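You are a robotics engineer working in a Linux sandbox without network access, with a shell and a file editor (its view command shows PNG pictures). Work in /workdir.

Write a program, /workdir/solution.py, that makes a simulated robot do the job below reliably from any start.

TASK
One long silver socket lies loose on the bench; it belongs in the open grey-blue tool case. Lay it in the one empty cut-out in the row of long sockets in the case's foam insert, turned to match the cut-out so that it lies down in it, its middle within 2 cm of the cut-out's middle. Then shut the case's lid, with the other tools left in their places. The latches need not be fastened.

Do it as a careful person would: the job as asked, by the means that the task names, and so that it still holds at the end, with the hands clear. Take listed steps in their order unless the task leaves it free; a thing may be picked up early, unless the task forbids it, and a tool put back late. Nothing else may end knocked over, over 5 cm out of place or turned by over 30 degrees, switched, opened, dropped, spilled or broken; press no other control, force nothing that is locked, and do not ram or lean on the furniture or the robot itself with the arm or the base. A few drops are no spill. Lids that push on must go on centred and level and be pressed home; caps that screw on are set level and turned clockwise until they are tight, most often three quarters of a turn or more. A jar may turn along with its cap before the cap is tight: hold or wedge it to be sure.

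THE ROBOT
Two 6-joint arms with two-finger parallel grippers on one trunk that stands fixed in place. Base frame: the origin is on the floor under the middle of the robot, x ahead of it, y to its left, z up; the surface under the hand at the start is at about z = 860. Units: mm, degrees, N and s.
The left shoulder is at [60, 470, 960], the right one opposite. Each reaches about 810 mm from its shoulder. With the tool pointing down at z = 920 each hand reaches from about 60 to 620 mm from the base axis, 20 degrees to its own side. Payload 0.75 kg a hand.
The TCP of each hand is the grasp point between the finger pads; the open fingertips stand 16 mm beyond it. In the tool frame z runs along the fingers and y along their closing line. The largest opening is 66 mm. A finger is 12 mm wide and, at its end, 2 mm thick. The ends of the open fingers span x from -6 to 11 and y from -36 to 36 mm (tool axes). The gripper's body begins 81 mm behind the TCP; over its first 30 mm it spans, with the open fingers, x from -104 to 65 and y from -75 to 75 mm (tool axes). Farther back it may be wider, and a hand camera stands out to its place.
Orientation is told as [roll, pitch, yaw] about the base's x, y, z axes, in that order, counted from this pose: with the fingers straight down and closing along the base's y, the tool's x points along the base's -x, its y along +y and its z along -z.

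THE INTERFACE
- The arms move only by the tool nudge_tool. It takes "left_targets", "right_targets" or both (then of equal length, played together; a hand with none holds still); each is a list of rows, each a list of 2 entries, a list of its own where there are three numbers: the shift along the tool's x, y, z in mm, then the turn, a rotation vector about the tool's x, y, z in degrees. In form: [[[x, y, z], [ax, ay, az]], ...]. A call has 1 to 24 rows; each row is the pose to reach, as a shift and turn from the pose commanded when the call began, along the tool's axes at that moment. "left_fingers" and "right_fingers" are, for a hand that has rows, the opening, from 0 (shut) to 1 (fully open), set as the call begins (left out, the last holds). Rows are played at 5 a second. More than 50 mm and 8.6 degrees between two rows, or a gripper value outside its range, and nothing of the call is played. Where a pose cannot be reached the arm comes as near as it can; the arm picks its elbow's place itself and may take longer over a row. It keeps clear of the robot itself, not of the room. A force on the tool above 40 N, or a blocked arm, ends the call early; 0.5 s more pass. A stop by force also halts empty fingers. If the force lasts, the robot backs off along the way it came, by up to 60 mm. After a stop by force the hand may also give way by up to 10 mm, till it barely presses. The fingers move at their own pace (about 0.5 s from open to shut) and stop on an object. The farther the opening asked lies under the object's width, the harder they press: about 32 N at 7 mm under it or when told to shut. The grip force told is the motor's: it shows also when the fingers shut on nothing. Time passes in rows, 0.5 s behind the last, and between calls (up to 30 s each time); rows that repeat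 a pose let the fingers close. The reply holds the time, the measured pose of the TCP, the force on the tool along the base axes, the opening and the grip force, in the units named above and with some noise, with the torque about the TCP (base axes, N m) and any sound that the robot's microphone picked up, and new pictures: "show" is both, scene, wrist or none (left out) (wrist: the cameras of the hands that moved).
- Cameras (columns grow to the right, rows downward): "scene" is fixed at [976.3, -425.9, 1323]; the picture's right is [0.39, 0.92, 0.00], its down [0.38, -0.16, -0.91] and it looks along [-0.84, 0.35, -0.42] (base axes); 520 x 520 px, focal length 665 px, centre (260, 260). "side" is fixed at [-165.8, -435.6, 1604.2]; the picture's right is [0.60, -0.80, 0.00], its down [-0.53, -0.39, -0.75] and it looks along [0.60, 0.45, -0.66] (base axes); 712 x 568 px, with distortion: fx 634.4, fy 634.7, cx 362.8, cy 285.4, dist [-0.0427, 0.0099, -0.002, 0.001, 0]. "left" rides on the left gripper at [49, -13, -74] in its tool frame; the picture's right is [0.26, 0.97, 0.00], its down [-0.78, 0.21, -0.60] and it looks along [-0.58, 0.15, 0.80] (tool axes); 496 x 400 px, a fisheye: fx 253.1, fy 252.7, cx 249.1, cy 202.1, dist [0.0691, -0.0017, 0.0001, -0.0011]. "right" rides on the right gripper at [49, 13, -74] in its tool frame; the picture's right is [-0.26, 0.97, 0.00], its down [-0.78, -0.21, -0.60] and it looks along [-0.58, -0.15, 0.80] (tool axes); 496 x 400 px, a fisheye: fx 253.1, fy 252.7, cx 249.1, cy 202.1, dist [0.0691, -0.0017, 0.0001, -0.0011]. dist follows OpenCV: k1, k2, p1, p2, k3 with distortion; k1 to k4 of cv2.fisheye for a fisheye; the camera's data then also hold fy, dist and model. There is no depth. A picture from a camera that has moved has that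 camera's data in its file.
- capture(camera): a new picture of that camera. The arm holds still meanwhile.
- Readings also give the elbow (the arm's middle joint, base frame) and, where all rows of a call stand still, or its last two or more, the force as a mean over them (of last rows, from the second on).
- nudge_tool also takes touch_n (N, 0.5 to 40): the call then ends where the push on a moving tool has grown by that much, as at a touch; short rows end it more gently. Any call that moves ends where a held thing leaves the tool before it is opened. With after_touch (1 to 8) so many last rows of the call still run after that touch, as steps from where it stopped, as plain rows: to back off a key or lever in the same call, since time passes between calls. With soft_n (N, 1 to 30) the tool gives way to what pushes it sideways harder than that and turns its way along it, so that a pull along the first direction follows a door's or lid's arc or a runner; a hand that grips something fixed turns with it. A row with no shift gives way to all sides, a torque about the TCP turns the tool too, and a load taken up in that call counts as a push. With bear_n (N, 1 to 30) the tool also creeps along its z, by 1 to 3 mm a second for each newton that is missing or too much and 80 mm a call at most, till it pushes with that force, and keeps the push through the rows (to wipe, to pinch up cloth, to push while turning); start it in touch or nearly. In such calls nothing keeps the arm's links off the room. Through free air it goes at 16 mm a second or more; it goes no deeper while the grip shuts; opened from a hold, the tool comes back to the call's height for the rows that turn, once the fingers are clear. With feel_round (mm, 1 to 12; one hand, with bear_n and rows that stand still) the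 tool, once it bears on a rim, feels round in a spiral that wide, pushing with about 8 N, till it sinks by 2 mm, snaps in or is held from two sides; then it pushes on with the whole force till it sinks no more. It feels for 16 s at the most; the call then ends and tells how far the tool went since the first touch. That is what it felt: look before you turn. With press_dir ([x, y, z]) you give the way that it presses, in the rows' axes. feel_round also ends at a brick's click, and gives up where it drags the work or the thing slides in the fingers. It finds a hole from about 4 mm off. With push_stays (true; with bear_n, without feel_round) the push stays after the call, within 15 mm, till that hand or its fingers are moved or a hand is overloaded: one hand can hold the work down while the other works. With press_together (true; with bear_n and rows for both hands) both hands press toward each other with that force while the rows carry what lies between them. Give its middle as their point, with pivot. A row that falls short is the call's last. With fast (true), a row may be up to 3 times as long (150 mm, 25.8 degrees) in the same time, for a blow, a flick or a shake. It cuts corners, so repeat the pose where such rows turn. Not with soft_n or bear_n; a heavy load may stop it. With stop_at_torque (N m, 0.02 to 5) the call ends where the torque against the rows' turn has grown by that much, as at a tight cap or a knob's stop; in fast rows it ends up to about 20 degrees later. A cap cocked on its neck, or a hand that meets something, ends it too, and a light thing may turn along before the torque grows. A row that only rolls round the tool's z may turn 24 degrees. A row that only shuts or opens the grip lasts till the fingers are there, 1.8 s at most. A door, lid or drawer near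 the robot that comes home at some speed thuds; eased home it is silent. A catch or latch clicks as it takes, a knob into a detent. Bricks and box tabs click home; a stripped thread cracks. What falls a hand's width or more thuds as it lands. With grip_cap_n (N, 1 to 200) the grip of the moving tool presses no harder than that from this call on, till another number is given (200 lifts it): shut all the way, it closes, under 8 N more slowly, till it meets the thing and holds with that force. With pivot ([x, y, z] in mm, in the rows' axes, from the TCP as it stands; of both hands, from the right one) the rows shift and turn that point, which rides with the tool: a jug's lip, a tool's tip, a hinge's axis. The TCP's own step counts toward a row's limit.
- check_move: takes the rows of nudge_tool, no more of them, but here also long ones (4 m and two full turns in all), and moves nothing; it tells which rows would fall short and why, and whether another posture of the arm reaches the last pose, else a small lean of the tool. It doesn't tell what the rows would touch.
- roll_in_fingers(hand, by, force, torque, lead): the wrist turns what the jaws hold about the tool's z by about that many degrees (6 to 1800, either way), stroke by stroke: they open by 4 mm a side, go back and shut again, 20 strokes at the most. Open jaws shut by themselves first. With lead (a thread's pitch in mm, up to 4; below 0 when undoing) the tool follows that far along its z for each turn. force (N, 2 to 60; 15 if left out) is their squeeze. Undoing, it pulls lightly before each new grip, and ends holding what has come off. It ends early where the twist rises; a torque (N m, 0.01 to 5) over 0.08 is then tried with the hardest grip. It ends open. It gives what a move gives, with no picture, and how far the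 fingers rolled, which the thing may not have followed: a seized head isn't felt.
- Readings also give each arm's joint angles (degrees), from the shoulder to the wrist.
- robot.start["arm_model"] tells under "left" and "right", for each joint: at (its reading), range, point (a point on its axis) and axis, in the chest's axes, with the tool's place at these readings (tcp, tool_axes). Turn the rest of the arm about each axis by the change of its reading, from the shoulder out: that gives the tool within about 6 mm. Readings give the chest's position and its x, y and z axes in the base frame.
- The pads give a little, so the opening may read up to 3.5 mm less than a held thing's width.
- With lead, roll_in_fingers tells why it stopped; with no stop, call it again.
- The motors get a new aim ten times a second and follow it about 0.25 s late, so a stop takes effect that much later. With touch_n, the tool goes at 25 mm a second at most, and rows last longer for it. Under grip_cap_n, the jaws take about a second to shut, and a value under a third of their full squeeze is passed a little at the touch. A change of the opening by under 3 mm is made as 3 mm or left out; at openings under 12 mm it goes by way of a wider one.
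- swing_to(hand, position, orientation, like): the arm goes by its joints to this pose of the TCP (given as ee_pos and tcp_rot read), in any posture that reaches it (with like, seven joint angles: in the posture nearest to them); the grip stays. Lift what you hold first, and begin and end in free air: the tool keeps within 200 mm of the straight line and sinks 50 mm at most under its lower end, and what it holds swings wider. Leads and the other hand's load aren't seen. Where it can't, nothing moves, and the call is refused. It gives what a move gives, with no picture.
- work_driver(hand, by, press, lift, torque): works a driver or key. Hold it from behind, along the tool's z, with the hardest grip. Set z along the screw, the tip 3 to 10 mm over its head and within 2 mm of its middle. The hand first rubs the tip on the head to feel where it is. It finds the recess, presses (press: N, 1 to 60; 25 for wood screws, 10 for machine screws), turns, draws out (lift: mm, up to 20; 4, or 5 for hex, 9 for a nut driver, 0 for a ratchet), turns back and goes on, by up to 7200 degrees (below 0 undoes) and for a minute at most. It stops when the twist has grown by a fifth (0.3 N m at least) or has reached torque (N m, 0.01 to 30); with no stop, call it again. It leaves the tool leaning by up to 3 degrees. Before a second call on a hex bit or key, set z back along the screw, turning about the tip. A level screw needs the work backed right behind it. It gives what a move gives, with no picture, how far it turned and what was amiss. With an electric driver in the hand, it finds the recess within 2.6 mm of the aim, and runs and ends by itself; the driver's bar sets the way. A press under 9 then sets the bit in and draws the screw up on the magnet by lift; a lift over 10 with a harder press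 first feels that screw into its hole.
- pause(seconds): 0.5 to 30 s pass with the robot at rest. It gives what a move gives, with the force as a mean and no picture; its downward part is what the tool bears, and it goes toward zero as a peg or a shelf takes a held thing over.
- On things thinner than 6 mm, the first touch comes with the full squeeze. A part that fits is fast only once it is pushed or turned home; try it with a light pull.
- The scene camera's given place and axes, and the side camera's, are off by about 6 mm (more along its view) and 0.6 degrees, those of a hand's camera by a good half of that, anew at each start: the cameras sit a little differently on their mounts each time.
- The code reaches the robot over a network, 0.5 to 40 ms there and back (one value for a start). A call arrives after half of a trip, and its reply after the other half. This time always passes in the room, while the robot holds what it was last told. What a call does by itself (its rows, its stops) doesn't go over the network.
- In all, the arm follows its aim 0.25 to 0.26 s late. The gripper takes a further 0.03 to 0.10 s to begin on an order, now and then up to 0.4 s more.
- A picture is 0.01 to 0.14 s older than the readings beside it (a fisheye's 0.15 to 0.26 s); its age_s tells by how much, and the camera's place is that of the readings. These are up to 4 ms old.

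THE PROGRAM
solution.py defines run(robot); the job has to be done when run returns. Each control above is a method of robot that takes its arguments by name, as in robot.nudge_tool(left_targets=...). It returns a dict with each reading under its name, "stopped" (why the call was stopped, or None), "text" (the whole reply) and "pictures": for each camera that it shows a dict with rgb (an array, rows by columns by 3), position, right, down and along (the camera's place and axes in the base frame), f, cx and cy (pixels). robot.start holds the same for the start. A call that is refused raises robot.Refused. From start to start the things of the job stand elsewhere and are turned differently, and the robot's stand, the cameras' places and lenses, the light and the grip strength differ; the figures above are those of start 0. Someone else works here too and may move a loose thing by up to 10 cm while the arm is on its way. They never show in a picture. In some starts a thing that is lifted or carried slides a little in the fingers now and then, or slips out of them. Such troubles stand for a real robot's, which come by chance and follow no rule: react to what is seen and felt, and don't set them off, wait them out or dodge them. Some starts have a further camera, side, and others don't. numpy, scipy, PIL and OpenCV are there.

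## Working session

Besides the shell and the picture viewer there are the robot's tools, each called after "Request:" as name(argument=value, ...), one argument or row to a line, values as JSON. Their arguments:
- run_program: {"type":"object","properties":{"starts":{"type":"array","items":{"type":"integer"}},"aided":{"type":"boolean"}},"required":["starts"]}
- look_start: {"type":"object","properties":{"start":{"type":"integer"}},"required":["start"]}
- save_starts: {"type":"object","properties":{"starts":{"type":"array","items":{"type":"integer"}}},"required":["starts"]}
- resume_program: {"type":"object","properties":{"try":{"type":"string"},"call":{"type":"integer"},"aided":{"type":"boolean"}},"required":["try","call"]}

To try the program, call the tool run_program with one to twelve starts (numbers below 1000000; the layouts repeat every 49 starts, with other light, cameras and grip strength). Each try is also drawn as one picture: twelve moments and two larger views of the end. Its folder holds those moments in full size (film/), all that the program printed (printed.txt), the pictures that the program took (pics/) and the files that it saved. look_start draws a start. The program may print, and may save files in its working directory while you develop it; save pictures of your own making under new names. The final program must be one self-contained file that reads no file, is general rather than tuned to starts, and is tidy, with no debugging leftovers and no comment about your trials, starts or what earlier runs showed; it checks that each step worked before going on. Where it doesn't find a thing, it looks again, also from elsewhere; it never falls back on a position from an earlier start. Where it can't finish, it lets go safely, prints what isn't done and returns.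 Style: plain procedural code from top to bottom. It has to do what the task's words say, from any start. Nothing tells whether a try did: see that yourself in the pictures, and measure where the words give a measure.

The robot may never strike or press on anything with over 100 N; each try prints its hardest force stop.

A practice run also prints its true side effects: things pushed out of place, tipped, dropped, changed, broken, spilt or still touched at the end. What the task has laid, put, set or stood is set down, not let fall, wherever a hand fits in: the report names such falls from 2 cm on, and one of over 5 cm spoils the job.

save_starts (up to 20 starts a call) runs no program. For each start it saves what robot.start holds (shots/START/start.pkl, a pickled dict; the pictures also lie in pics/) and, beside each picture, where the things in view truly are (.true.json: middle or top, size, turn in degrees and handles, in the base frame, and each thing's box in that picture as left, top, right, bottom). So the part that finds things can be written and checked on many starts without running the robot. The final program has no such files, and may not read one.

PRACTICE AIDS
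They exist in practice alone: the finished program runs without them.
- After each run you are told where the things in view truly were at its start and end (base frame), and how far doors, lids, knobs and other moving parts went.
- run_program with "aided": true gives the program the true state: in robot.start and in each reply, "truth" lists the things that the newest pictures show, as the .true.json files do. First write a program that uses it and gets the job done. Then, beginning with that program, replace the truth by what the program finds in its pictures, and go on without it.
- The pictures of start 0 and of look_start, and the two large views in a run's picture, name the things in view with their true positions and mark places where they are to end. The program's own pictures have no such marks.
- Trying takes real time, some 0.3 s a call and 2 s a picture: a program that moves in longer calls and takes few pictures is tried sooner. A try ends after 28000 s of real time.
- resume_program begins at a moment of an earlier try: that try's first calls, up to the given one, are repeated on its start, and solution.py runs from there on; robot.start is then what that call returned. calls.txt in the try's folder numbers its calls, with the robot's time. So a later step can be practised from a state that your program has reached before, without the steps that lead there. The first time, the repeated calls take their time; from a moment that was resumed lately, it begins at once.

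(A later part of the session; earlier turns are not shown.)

Request:
run_program(
  starts=[1,9,16,21,30],
  aided=true,
)

```text
start 1: the program ran to its end; ended at 81 s after 46 calls; force stops 0; side effects: none; picture: runs/006_start1/film.png
truly, at the start (base frame, mm): 10 mm deep socket middle [335.0, 50.0, 867.0], turned -90.0 degrees; tool case foam top [336.0, -239.0, 874.0], turned -34.0 degrees; tool case lid middle [388.0, -161.0, 933.0], turned to 105.0 degrees (shut 0.0, open 105.0); tool case right latch middle [430.0, -184.0, 1006.0], turned to 80.0 degrees (shut 0.0, open 80.0); tool case left latch middle [350.0, -131.0, 1006.0], turned to 80.0 degrees (shut 0.0, open 80.0); 8 mm deep socket middle [357.0, -279.0, 872.0], turned -34.0 degrees; 7 mm deep socket middle [379.0, -294.0, 872.0], turned -33.0 degrees; 9 mm deep socket middle [335.0, -265.0, 872.0], turned -34.0 degrees; 6 mm deep socket middle [401.0, -309.0, 872.0], turned -33.0 degrees; 11 mm deep socket middle [290.0, -235.0, 874.0], turned -34.0 degrees; tool case middle [335.0, -240.0, 872.0], turned -34.0 degrees; 12 mm deep socket middle [269.0, -221.0, 874.0], turned -34.0 degrees; tee handle head middle [308.0, -204.0, 875.0], slid to -0.0 (shut 0.0, open 47.0); sliding tee handle middle [308.0, -204.0, 872.0], turned -34.0 degrees; universal joint middle [413.0, -246.0, 872.0], turned 74.0 degrees; 13 mm deep socket middle [247.0, -207.0, 875.0], turned -34.0 degrees
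truly, at the end (base frame, mm): 10 mm deep socket middle [335.0, 50.0, 867.0], turned -90.0 degrees; tool case foam top [336.0, -239.0, 874.0], turned -34.0 degrees; tool case lid middle [388.0, -161.0, 933.0], turned to 105.0 degrees (shut 0.0, open 105.0); tool case right latch middle [430.0, -184.0, 1006.0], turned to 80.0 degrees (shut 0.0, open 80.0); 7 mm deep socket middle [379.0, -294.0, 872.0], turned -33.0 degrees; 6 mm deep socket middle [401.0, -309.0, 872.0], turned -33.0 degrees; 8 mm deep socket middle [357.0, -279.0, 872.0], turned -34.0 degrees; 9 mm deep socket middle [335.0, -265.0, 872.0], turned -34.0 degrees; tool case middle [335.0, -240.0, 872.0], turned -34.0 degrees; 11 mm deep socket middle [290.0, -235.0, 874.0], turned -34.0 degrees; tool case left latch middle [350.0, -131.0, 1006.0], turned to 80.0 degrees (shut 0.0, open 80.0); universal joint tip middle [431.0, -258.0, 872.0], turned to 0.0 degrees (shut 0.0, open 40.0); universal joint middle [413.0, -246.0, 872.0], turned 74.0 degrees; 12 mm deep socket middle [269.0, -221.0, 874.0], turned -34.0 degrees; tee handle head middle [308.0, -204.0, 875.0], slid to -0.0 (shut 0.0, open 47.0); sliding tee handle middle [308.0, -204.0, 872.0], turned -34.0 degrees
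truly, parts that move: tool case lid turns from 0 (shut) to 105 (open) degrees: 105 at the start, 105 to 105 on the way, 105 at the end; tool case right latch turns from 0 (shut) to 80 (open) degrees: 80 at the start, 80 to 80 on the way, 80 at the end; tool case left latch turns from 0 (shut) to 80 (open) degrees: 80 at the start, 80 to 80 on the way, 80 at the end; tee handle head slides from 0 (shut) to 47 (open) mm: -0 at the start, -0 to -0 on the way, -0 at the end; universal joint tip turns from 0 (shut) to 40 (open) degrees: 0 at the start, 0 to 0 on the way, 0 at the end; universal joint cross turns from 0 (shut) to 40 (open) degrees: 0 at the start, 0 to 0 on the way, 0 at the end; breaker bar head turns from 0 (shut) to 90 (open) degrees: -0 at the start, -0 to -0 on the way, -0 at the end; ratchet drive square turns from 0 (shut) to 360 (open) degrees: -0 at the start, -0 to -0 on the way, -0 at the end
left True True
left False True
right True True
right False True

start 9: the program ran to its end; ended at 66 s after 44 calls; force stops 0; side effects: none; picture: runs/006_start9/film.png
truly, at the start (base frame, mm): 10 mm deep socket middle [385.0, 50.0, 867.0], turned -90.0 degrees; tool case foam top [474.0, -223.0, 874.0], turned -31.0 degrees; tool case lid middle [522.0, -143.0, 933.0], turned to 105.0 degrees (shut 0.0, open 105.0); 7 mm deep socket middle [519.0, -276.0, 872.0], turned -31.0 degrees; 8 mm deep socket middle [496.0, -263.0, 872.0], turned -32.0 degrees; 6 mm deep socket middle [542.0, -290.0, 872.0], turned -31.0 degrees; 9 mm deep socket middle [474.0, -249.0, 872.0], turned -32.0 degrees; 11 mm deep socket middle [427.0, -221.0, 874.0], turned -31.0 degrees; tool case middle [473.0, -225.0, 872.0], turned -31.0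 degrees; tool case right latch middle [566.0, -164.0, 1006.0], turned to 80.0 degrees (shut 0.0, open 80.0); 12 mm deep socket middle [406.0, -208.0, 874.0], turned -31.0 degrees; 13 mm deep socket middle [384.0, -195.0, 875.0], turned -31.0 degrees; tee handle head middle [444.0, -189.0, 875.0], slid to -0.0 (shut 0.0, open 47.0); sliding tee handle middle [444.0, -189.0, 872.0], turned -31.0 degrees; parts tray middle [600.0, 335.0, 870.0], turned -94.0 degrees; tool case left latch middle [484.0, -114.0, 1006.0], turned to 80.0 degrees (shut 0.0, open 80.0)
truly, at the end (base frame, mm): 10 mm deep socket middle [385.0, 50.0, 867.0], turned -90.0 degrees; tool case foam top [474.0, -223.0, 874.0], turned -31.0 degrees; tool case lid middle [522.0, -143.0, 933.0], turned to 105.0 degrees (shut 0.0, open 105.0); 11 mm deep socket middle [427.0, -221.0, 874.0], turned -31.0 degrees; 12 mm deep socket middle [406.0, -208.0, 874.0], turned -31.0 degrees; 13 mm deep socket middle [384.0, -195.0, 875.0], turned -31.0 degrees; 9 mm deep socket middle [474.0, -249.0, 872.0], turned -32.0 degrees; 8 mm deep socket middle [496.0, -263.0, 872.0], turned -32.0 degrees; 7 mm deep socket middle [519.0, -276.0, 872.0], turned -31.0 degrees; tool case middle [473.0, -225.0, 872.0], turned -31.0 degrees; tee handle head middle [444.0, -189.0, 875.0], slid to -0.0 (shut 0.0, open 47.0); sliding tee handle middle [444.0, -189.0, 872.0], turned -31.0 degrees; 6 mm deep socket middle [542.0, -290.0, 872.0], turned -31.0 degrees; tool case left latch middle [484.0, -114.0, 1006.0], turned to 80.0 degrees (shut 0.0, open 80.0); spinner handle middle [470.0, -180.0, 877.0], turned -121.0 degrees; tool case right latch middle [566.0, -164.0, 1006.0], turned to 80.0 degrees (shut 0.0, open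 80.0)
truly, parts that move: tool case lid turns from 0 (shut) to 105 (open) degrees: 105 at the start, 105 to 105 on the way, 105 at the end; tool case right latch turns from 0 (shut) to 80 (open) degrees: 80 at the start, 80 to 80 on the way, 80 at the end; tee handle head slides from 0 (shut) to 47 (open) mm: -0 at the start, -0 to -0 on the way, -0 at the end; tool case left latch turns from 0 (shut) to 80 (open) degrees: 80 at the start, 80 to 80 on the way, 80 at the end; breaker bar head turns from 0 (shut) to 90 (open) degrees: -0 at the start, -0 to -0 on the way, -0 at the end; ratchet drive square turns from 0 (shut) to 360 (open) degrees: -0 at the start, -0 to -0 on the way, -0 at the end; universal joint cross turns from 0 (shut) to 40 (open) degrees: 0 at the start, 0 to 0 on the way, 0 at the end
left True True
left False True
right True True
right False True

start 16: the program ran to its end; ended at 98 s after 50 calls; force stops 0; side effects: none; picture: runs/006_start16/film.png
truly, at the start (base frame, mm): 10 mm deep socket middle [335.0, 100.0, 867.0], turned -90.0 degrees; tool case foam top [425.0, -102.0, 874.0], turned -155.0 degrees; tool case lid middle [465.0, -186.0, 933.0], turned to 105.0 degrees (shut 0.0, open 105.0); tool case right latch middle [423.0, -211.0, 1006.0], turned to 80.0 degrees (shut 0.0, open 80.0); tool case left latch middle [510.0, -171.0, 1006.0], turned to 80.0 degrees (shut 0.0, open 80.0); universal joint tip middle [360.0, -173.0, 872.0], turned to 0.0 degrees (shut 0.0, open 40.0); 6 mm deep socket middle [332.0, -121.0, 872.0], turned -155.0 degrees; universal joint cross middle [369.0, -169.0, 872.0], turned to 0.0 degrees (shut 0.0, open 40.0); universal joint middle [379.0, -164.0, 872.0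], turned -47.0 degrees; 7 mm deep socket middle [356.0, -110.0, 872.0], turned -155.0 degrees; 8 mm deep socket middle [380.0, -99.0, 872.0], turned -155.0 degrees; 9 mm deep socket middle [404.0, -87.0, 872.0], turned -155.0 degrees; tool case middle [424.0, -100.0, 872.0], turned -155.0 degrees; tee handle head middle [470.0, -96.0, 875.0], slid to -0.0 (shut 0.0, open 47.0); 11 mm deep socket middle [453.0, -64.0, 874.0], turned -155.0 degrees; sliding tee handle middle [470.0, -96.0, 872.0], turned -155.0 degrees
truly, at the end (base frame, mm): 10 mm deep socket middle [335.0, 100.0, 867.0], turned -90.0 degrees; tool case foam top [425.0, -102.0, 874.0], turned -155.0 degrees; tool case lid middle [465.0, -186.0, 933.0], turned to 105.0 degrees (shut 0.0, open 105.0); tool case right latch middle [423.0, -211.0, 1006.0], turned to 80.0 degrees (shut 0.0, open 80.0); tool case left latch middle [510.0, -171.0, 1006.0], turned to 80.0 degrees (shut 0.0, open 80.0); parts tray middle [550.0, 385.0, 870.0], turned -94.0 degrees; universal joint tip middle [360.0, -173.0, 872.0], turned to 0.0 degrees (shut 0.0, open 40.0); universal joint cross middle [369.0, -169.0, 872.0], turned to 0.0 degrees (shut 0.0, open 40.0); universal joint middle [379.0, -164.0, 872.0], turned -47.0 degrees; 6 mm deep socket middle [332.0, -121.0, 872.0], turned -155.0 degrees; 7 mm deep socket middle [356.0, -110.0, 872.0], turned -155.0 degrees; microfibre cloth middle [620.0, -560.0, 866.0], its own corners [[508.0, -482.0, 863.0], [534.0, -655.0, 863.0], [731.0, -638.0, 864.0], [706.0, -453.0, 863.0]], 95% lying open; 8 mm deep socket middle [380.0, -99.0, 872.0], turned -155.0 degrees; tool case middle [424.0, -100.0, 872.0], turned -155.0 degrees; 9 mm deep socket middle [404.0, -87.0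, 872.0], turned -155.0 degrees; spinner handle middle [463.0, -123.0, 877.0], turned 115.0 degrees
truly, parts that move: tool case lid turns from 0 (shut) to 105 (open) degrees: 105 at the start, 105 to 105 on the way, 105 at the end; tool case right latch turns from 0 (shut) to 80 (open) degrees: 80 at the start, 80 to 80 on the way, 80 at the end; tool case left latch turns from 0 (shut) to 80 (open) degrees: 80 at the start, 80 to 80 on the way, 80 at the end; universal joint tip turns from 0 (shut) to 40 (open) degrees: 0 at the start, 0 to 0 on the way, 0 at the end; universal joint cross turns from 0 (shut) to 40 (open) degrees: 0 at the start, 0 to 0 on the way, 0 at the end; tee handle head slides from 0 (shut) to 47 (open) mm: -0 at the start, -0 to -0 on the way, -0 at the end; breaker bar head turns from 0 (shut) to 90 (open) degrees: -0 at the start, -0 to -0 on the way, -0 at the end
left True True
left False True
right True True
right False True

start 21: the program ran to its end; ended at 73 s after 44 calls; force stops 0; side effects: none; picture: runs/006_start21/film.png
truly, at the start (base frame, mm): 10 mm deep socket middle [385.0, 100.0, 867.0], turned -90.0 degrees; tool case foam top [420.0, -142.0, 874.0], turned -98.0 degrees; tool case lid middle [512.0, -154.0, 933.0], turned to 105.0 degrees (shut 0.0, open 105.0); tool case right latch middle [511.0, -203.0, 1006.0], turned to 80.0 degrees (shut 0.0, open 80.0); 6 mm deep socket middle [385.0, -231.0, 872.0], turned -98.0 degrees; 7 mm deep socket middle [389.0, -205.0, 872.0], turned -97.0 degrees; 8 mm deep socket middle [393.0, -178.0, 872.0], turned -98.0 degrees; universal joint tip middle [445.0, -235.0, 872.0], turned to 0.0 degrees (shut 0.0, open 40.0); universal joint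 middle [447.0, -215.0, 872.0], turned 10.0 degrees; 9 mm deep socket middle [396.0, -152.0, 872.0], turned -98.0 degrees; tool case left latch middle [524.0, -108.0, 1006.0], turned to 80.0 degrees (shut 0.0, open 80.0); tool case middle [418.0, -142.0, 872.0], turned -98.0 degrees; 13 mm deep socket middle [410.0, -48.0, 875.0], turned -98.0 degrees; 11 mm deep socket middle [403.0, -98.0, 874.0], turned -98.0 degrees; tee handle head middle [439.0, -101.0, 875.0], slid to -0.0 (shut 0.0, open 47.0); 12 mm deep socket middle [407.0, -74.0, 874.0], turned -98.0 degrees
truly, at the end (base frame, mm): 10 mm deep socket middle [385.0, 100.0, 867.0], turned -90.0 degrees; tool case foam top [420.0, -142.0, 874.0], turned -98.0 degrees; tool case lid middle [512.0, -154.0, 933.0], turned to 105.0 degrees (shut 0.0, open 105.0); tool case right latch middle [511.0, -203.0, 1006.0], turned to 80.0 degrees (shut 0.0, open 80.0); 6 mm deep socket middle [385.0, -231.0, 872.0], turned -98.0 degrees; universal joint tip middle [445.0, -235.0, 872.0], turned to 0.0 degrees (shut 0.0, open 40.0); 7 mm deep socket middle [389.0, -205.0, 872.0], turned -97.0 degrees; universal joint middle [447.0, -215.0, 872.0], turned 10.0 degrees; 8 mm deep socket middle [393.0, -178.0, 872.0], turned -98.0 degrees; 9 mm deep socket middle [396.0, -152.0, 872.0], turned -98.0 degrees; parts tray middle [600.0, 385.0, 870.0], turned -94.0 degrees; tool case middle [418.0, -142.0, 872.0], turned -98.0 degrees; tool case left latch middle [524.0, -108.0, 1006.0], turned to 80.0 degrees (shut 0.0, open 80.0); 11 mm deep socket middle [403.0, -98.0, 874.0], turned -98.0 degrees; tee handle head middle [439.0, -101.0, 875.0], slid to -0.0 (shut 0.0, open 47.0); sliding tee handle middle [439.0, -101.0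, 872.0], turned -98.0 degrees
truly, parts that move: tool case lid turns from 0 (shut) to 105 (open) degrees: 105 at the start, 105 to 105 on the way, 105 at the end; tool case right latch turns from 0 (shut) to 80 (open) degrees: 80 at the start, 80 to 80 on the way, 80 at the end; universal joint tip turns from 0 (shut) to 40 (open) degrees: 0 at the start, 0 to 0 on the way, 0 at the end; tool case left latch turns from 0 (shut) to 80 (open) degrees: 80 at the start, 80 to 80 on the way, 80 at the end; tee handle head slides from 0 (shut) to 47 (open) mm: -0 at the start, -0 to -0 on the way, -0 at the end; universal joint cross turns from 0 (shut) to 40 (open) degrees: 0 at the start, 0 to 0 on the way, 0 at the end; breaker bar head turns from 0 (shut) to 90 (open) degrees: -0 at the start, -0 to -0 on the way, -0 at the end; ratchet drive square turns from 0 (shut) to 360 (open) degrees: -0 at the start, -0 to -0 on the way, -0 at the end
left True True
left False True
right True True
right False True

start 30: the program ran to its end; ended at 62 s after 36 calls; force stops 0; side effects: none; picture: runs/006_start30/film.png
truly, at the start (base frame, mm): 10 mm deep socket middle [335.0, 150.0, 867.0], turned -90.0 degrees; tool case foam top [329.0, -106.0, 874.0], turned -81.0 degrees; tool case lid middle [421.0, -91.0, 933.0], turned to 105.0 degrees (shut 0.0, open 105.0); tool case right latch middle [434.0, -138.0, 1006.0], turned to 80.0 degrees (shut 0.0, open 80.0); tool case left latch middle [418.0, -43.0, 1006.0], turned to 80.0 degrees (shut 0.0, open 80.0); 9 mm deep socket middle [309.0, -123.0, 872.0], turned -81.0 degrees; 8 mm deep socket middle [313.0, -149.0, 872.0], turned -81.0 degrees; 13 mm deep socket middle [292.0, -19.0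, 875.0], turned -81.0 degrees; 11 mm deep socket middle [300.0, -69.0, 874.0], turned -81.0 degrees; 7 mm deep socket middle [318.0, -175.0, 872.0], turned -80.0 degrees; 12 mm deep socket middle [296.0, -45.0, 874.0], turned -81.0 degrees; tool case middle [327.0, -106.0, 872.0], turned -81.0 degrees; tee handle head middle [335.0, -61.0, 875.0], slid to -0.0 (shut 0.0, open 47.0); 6 mm deep socket middle [322.0, -201.0, 872.0], turned -81.0 degrees; sliding tee handle middle [335.0, -61.0, 872.0], turned -81.0 degrees; spinner handle middle [359.0, -75.0, 877.0], turned -171.0 degrees
truly, at the end (base frame, mm): 10 mm deep socket middle [335.0, 150.0, 867.0], turned -90.0 degrees; tool case foam top [329.0, -106.0, 874.0], turned -81.0 degrees; tool case lid middle [421.0, -91.0, 933.0], turned to 105.0 degrees (shut 0.0, open 105.0); tool case right latch middle [434.0, -138.0, 1006.0], turned to 80.0 degrees (shut 0.0, open 80.0); 6 mm deep socket middle [322.0, -201.0, 872.0], turned -81.0 degrees; parts tray middle [550.0, 435.0, 870.0], turned -94.0 degrees; universal joint tip middle [380.0, -188.0, 872.0], turned to 0.0 degrees (shut 0.0, open 40.0); 7 mm deep socket middle [318.0, -175.0, 872.0], turned -80.0 degrees; universal joint cross middle [378.0, -178.0, 872.0], turned to 0.0 degrees (shut 0.0, open 40.0); universal joint middle [376.0, -168.0, 872.0], turned 27.0 degrees; 8 mm deep socket middle [313.0, -149.0, 872.0], turned -81.0 degrees; 9 mm deep socket middle [309.0, -123.0, 872.0], turned -81.0 degrees; microfibre cloth middle [620.0, -510.0, 866.0], its own corners [[508.0, -432.0, 863.0], [534.0, -605.0, 863.0], [731.0, -588.0, 864.0], [706.0, -403.0, 863.0]], 95% lying open; tool case middle [327.0, -106.0, 872.0], turned -81.0 degrees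; tool case left latch middle [418.0, -43.0, 1006.0], turned to 80.0 degrees (shut 0.0, open 80.0); stop bracket middle [640.0, 577.0, 885.0], turned -90.0 degrees
truly, parts that move: tool case lid turns from 0 (shut) to 105 (open) degrees: 105 at the start, 105 to 105 on the way, 105 at the end; tool case right latch turns from 0 (shut) to 80 (open) degrees: 80 at the start, 80 to 80 on the way, 80 at the end; tool case left latch turns from 0 (shut) to 80 (open) degrees: 80 at the start, 80 to 80 on the way, 80 at the end; tee handle head slides from 0 (shut) to 47 (open) mm: -0 at the start, -0 to -0 on the way, -0 at the end; universal joint tip turns from 0 (shut) to 40 (open) degrees: 0 at the start, 0 to 0 on the way, 0 at the end; universal joint cross turns from 0 (shut) to 40 (open) degrees: 0 at the start, 0 to 0 on the way, 0 at the end; ratchet drive square turns from 0 (shut) to 360 (open) degrees: -0 at the start, -0 to -0 on the way, -0 at the end; breaker bar head turns from 0 (shut) to 90 (open) degrees: -0 at the start, -0 to -0 on the way, -0 at the end
left True True
left False True
right True True
right False True
```

```bash
cd /workdir && ls && wc -l src/* && cat src/a_head.py src/b_geom.py src/c_move.py
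```

```text
camsum.py
dev.py
enum1.py
exp1.py
exp2.py
exp3.py
exp4.py
fit1.py
last.sh
lib0.py
mont.py
pics
runs
shots
solution.py
src
start0
summ.py
t1.py
tile.py
v
vis0.py
   37 src/a_head.py
   76 src/b_geom.py
   97 src/c_move.py
   87 src/d_plan.py
    9 src/dbg.py
  179 src/e_vis.py
  485 total
"""Lay the loose long socket in its cut-out in the tool case, then shut the lid.

Lengths are in mm and angles in degrees. A pose is a pair (position, rotation matrix).
The case frame has its origin on the bench under the middle of the case, x along the
row of sockets, y toward the hinge and z up.
"""
import itertools

import cv2
import numpy as np
from scipy.optimize import least_squares
from scipy.spatial.transform import Rotation

HANDS = ("left", "right")
BENCH_Z = 860.0
UP = np.array([0.0, 0.0, 1.0])

# The arms.
SHOULDER = {"left": np.array([60.0, 470.0, 960.0]), "right": np.array([60.0, -470.0, 960.0])}
UPPER_ARM, UPPER_ARM_BEND, FOREARM, WRIST_TO_TCP = 305.8, 11.2, 300.0, 199.7
JOINT_LOW = np.array([-120.0, -70.0, 50.0, -110.0, 15.0, -168.0])
JOINT_HIGH = np.array([120.0, 66.0, 150.0, 110.0, 122.0, 168.0])
READ_ZERO = np.diag([-1.0, 1.0, -1.0])
FULL_OPENING, TIP = 66.0, 16.0

# The socket and the case.
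SOCKET_LENGTH, SOCKET_RADIUS = 50.0, 7.0
CASE_HALF = np.array([112.0, 57.0])
FLOOR_Z, FOAM_Z, RIM_Z = 6.0, 14.0, 23.0
HINGE = np.array([0.0, 59.5, 23.0])
LID_OPEN, LID_LENGTH, LID_DEPTH = 105.0, 116.5, 22.0


class GiveUp(Exception):
    """The job cannot be finished."""


# ---------------------------------------------------------------- geometry

def turn(axis, degrees):
    """Rotation matrices about x, y or z for one angle or an array of angles."""
    angle = np.radians(degrees)
    i, j = {"x": (1, 2), "y": (2, 0), "z": (0, 1)}[axis]
    rot = np.zeros(np.shape(angle) + (3, 3))
    rot[..., 3 - i - j, 3 - i - j] = 1.0
    rot[..., i, i] = rot[..., j, j] = np.cos(angle)
    rot[..., j, i] = np.sin(angle)
    rot[..., i, j] = -np.sin(angle)
    return rot


def from_rotvec(degrees):
    return Rotation.from_rotvec(degrees, degrees=True).as_matrix()


def to_rotvec(rot):
    return Rotation.from_matrix(rot).as_rotvec(degrees=True)


def unit(vectors):
    return vectors / (np.linalg.norm(vectors, axis=-1, keepdims=True) + 1e-9)


def heading(vector):
    return np.degrees(np.arctan2(vector[..., 1], vector[..., 0]))


def wrap(degrees, period=360.0):
    return (degrees + period / 2) % period - period / 2


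def lattice(*values):
    return np.array(list(itertools.product(*values)), float)


def box_distance(points, low, high):
    beyond = np.maximum(np.subtract(low, points), np.subtract(points, high))
    return np.linalg.norm(np.maximum(beyond, 0), axis=-1) + np.minimum(beyond.max(-1), 0)


def tool_down(yaw, pitch=0.0, roll=0.0):
    """Fingers down with the tool's x toward yaw; pitch leans the wrist that way, roll to its right."""
    return turn("z", yaw) @ turn("x", roll) @ turn("y", pitch) @ np.diag([1.0, -1.0, -1.0])


def forward(hand, joints):
    """TCP, tool rotation and elbow for joint angles."""
    q = np.moveaxis(joints, -1, 0)
    waist = turn("z", q[0])
    elbow = SHOULDER[hand] + UPPER_ARM * (waist @ turn("y", q[1] + UPPER_ARM_BEND))[..., 2]
    forearm = waist @ turn("y", q[1] + q[2])
    rot = forearm @ turn("z", q[3]) @ turn("y", q[4]) @ turn("z", q[5])
    return elbow + FOREARM * forearm[..., 2] + WRIST_TO_TCP * rot[..., 2], rot, elbow


def inverse(hand, position, rot):
    """Elbow-up joint angles for tool poses; a pose that is too far gives a straight arm."""
    wrist = position - WRIST_TO_TCP * rot[..., 2] - SHOULDER[hand]
    cosine = ((wrist ** 2).sum(-1) - UPPER_ARM ** 2 - FOREARM ** 2) / (2 * UPPER_ARM * FOREARM)
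    bend = np.arccos(np.clip(cosine, -1, 1))
    upper = np.degrees(np.arctan2(np.hypot(wrist[..., 0], wrist[..., 1]), wrist[..., 2])
                       - np.arctan2(FOREARM * np.sin(bend), UPPER_ARM + FOREARM * np.cos(bend)))
    bend, waist = np.degrees(bend), heading(wrist)
    rest = np.swapaxes(turn("z", waist) @ turn("y", upper + bend), -1, -2) @ rot
    return np.stack([waist, upper - UPPER_ARM_BEND, bend + UPPER_ARM_BEND, heading(rest[..., 2]),
                     np.degrees(np.arccos(np.clip(rest[..., 2, 2], -1, 1))),
                     np.degrees(np.arctan2(rest[..., 2, 1], -rest[..., 2, 0]))], -1)


def in_range(joints, slack=0.0):
    return ((joints >= JOINT_LOW - slack) & (joints <= JOINT_HIGH + slack)).all(-1)


# ---------------------------------------------------------------- moving the arms

def new_state(robot):
    """Everything that is known: readings, commanded joints, friction lags and the things found."""
    lag = [[0.2, 2.3, 0.7, 0.25, 0.3, 0.3], [-0.2, 0.2, 0.1, -0.25, -0.3, -0.3]]
    return {"robot": robot, "reading": robot.start, "command": {}, "case": None, "lid": LID_OPEN,
            "lag": {hand: np.array(lag) for hand in HANDS}, "sight": {hand: [] for hand in HANDS}}


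def read_pose(state, hand):
    reading = state["reading"]
    rot = Rotation.from_euler("xyz", reading[hand + "_tcp_rot"], degrees=True).as_matrix()
    return np.array(reading[hand + "_ee_pos"], float), rot @ READ_ZERO


def read_joints(state, hand):
    return inverse(hand, *read_pose(state, hand))


def opening(state, hand):
    return state["reading"][hand + "_gripper_width"]


def swing(state, hand, joints):
    """Go by the joints through free air; this also makes the commanded pose known."""
    position, rot, _ = forward(hand, joints)
    mirror = -1 if hand == "left" else 1
    like = [mirror * joints[0], joints[1], 0.0, joints[2], mirror * joints[3], joints[4], mirror * joints[5]]
    angles = Rotation.from_matrix(rot @ READ_ZERO).as_euler("xyz", degrees=True)
    state["reading"] = state["robot"].swing_to(hand=hand, position=position.tolist(),
                                               orientation=angles.tolist(), like=[float(q) for q in like])
    state["command"][hand] = joints


def play(state, hand, commands, width=None):
    """Play commanded joint angles as rows. False if the robot ended the move early."""
    rows = [state["command"][hand]]
    for command in commands:
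        (here, facing, _), (there, toward, _) = forward(hand, rows[-1]), forward(hand, command)
        count = 1 + int(max(np.linalg.norm(there - here) / 45, np.linalg.norm(to_rotvec(facing.T @ toward)) / 8))
        rows.extend(np.linspace(rows[-1], command, count + 1)[1:])
    for first in range(1, len(rows), 24):
        origin, axes, _ = forward(hand, rows[first - 1])
        chunk = np.array(rows[first:first + 24])
        positions, rots, _ = forward(hand, chunk)
        call = {hand + "_targets": np.stack([(positions - origin) @ axes, to_rotvec(axes.T @ rots)], 1).tolist()}
        if width is not None:
            call[hand + "_fingers"] = width / FULL_OPENING
        state["reading"] = state["robot"].nudge_tool(**call)
        state["command"][hand] = chunk[-1]
        if state["reading"]["stopped"]:
            swing(state, hand, read_joints(state, hand))
            return False
    return True


def set_fingers(state, hand, width):
    """Open or shut the fingers to a width, with the arm at rest."""
    return play(state, hand, [state["command"][hand]] * 3, width)


def follow(state, hand, route, step=35.0, width=None, learn=True):
    """Run through joint waypoints, commanding each joint ahead by what its friction makes it lag."""
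    lag, command = state["lag"][hand], state["command"][hand]
    start = before = read_joints(state, hand)
    commands = []
    for waypoint in route:
        samples = forward(hand, np.linspace(before, waypoint, 6))
        length = np.linalg.norm(np.diff(samples[0], axis=0), axis=1).sum()
        angle = 5 * np.linalg.norm(to_rotvec(samples[1][0].T @ samples[1][1]))
        change = waypoint - before
        for joints in np.linspace(before, waypoint, 2 + int(max(length / step, angle / 7)))[1:]:
            command = np.where(np.abs(change) > 0.06, joints - np.where(change > 0, lag[1], lag[0]), command)
            commands.append(command)
        before = waypoint
    done = play(state, hand, commands + [command], width)
    if done and learn:
        for joint in np.flatnonzero(np.abs(change) > 0.06):
            way = int(change[joint] > 0)
            miss = read_joints(state, hand)[joint] - command[joint] - lag[way, joint]
            lag[way, joint] += 0.5 * np.clip(miss, -0.8, 0.8)
    return done


def settle(state, hand, position, rot, tolerance=2.0, step=20.0):
    """Make a short move and correct it until the TCP is read within the tolerance."""
    goal = inverse(hand, position, rot)
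    if not in_range(goal, 6.0):
        return False
    for _ in range(6):
        if not follow(state, hand, [goal], step):
            return False
        if np.linalg.norm(read_pose(state, hand)[0] - position) < tolerance:
            break
    return True
```

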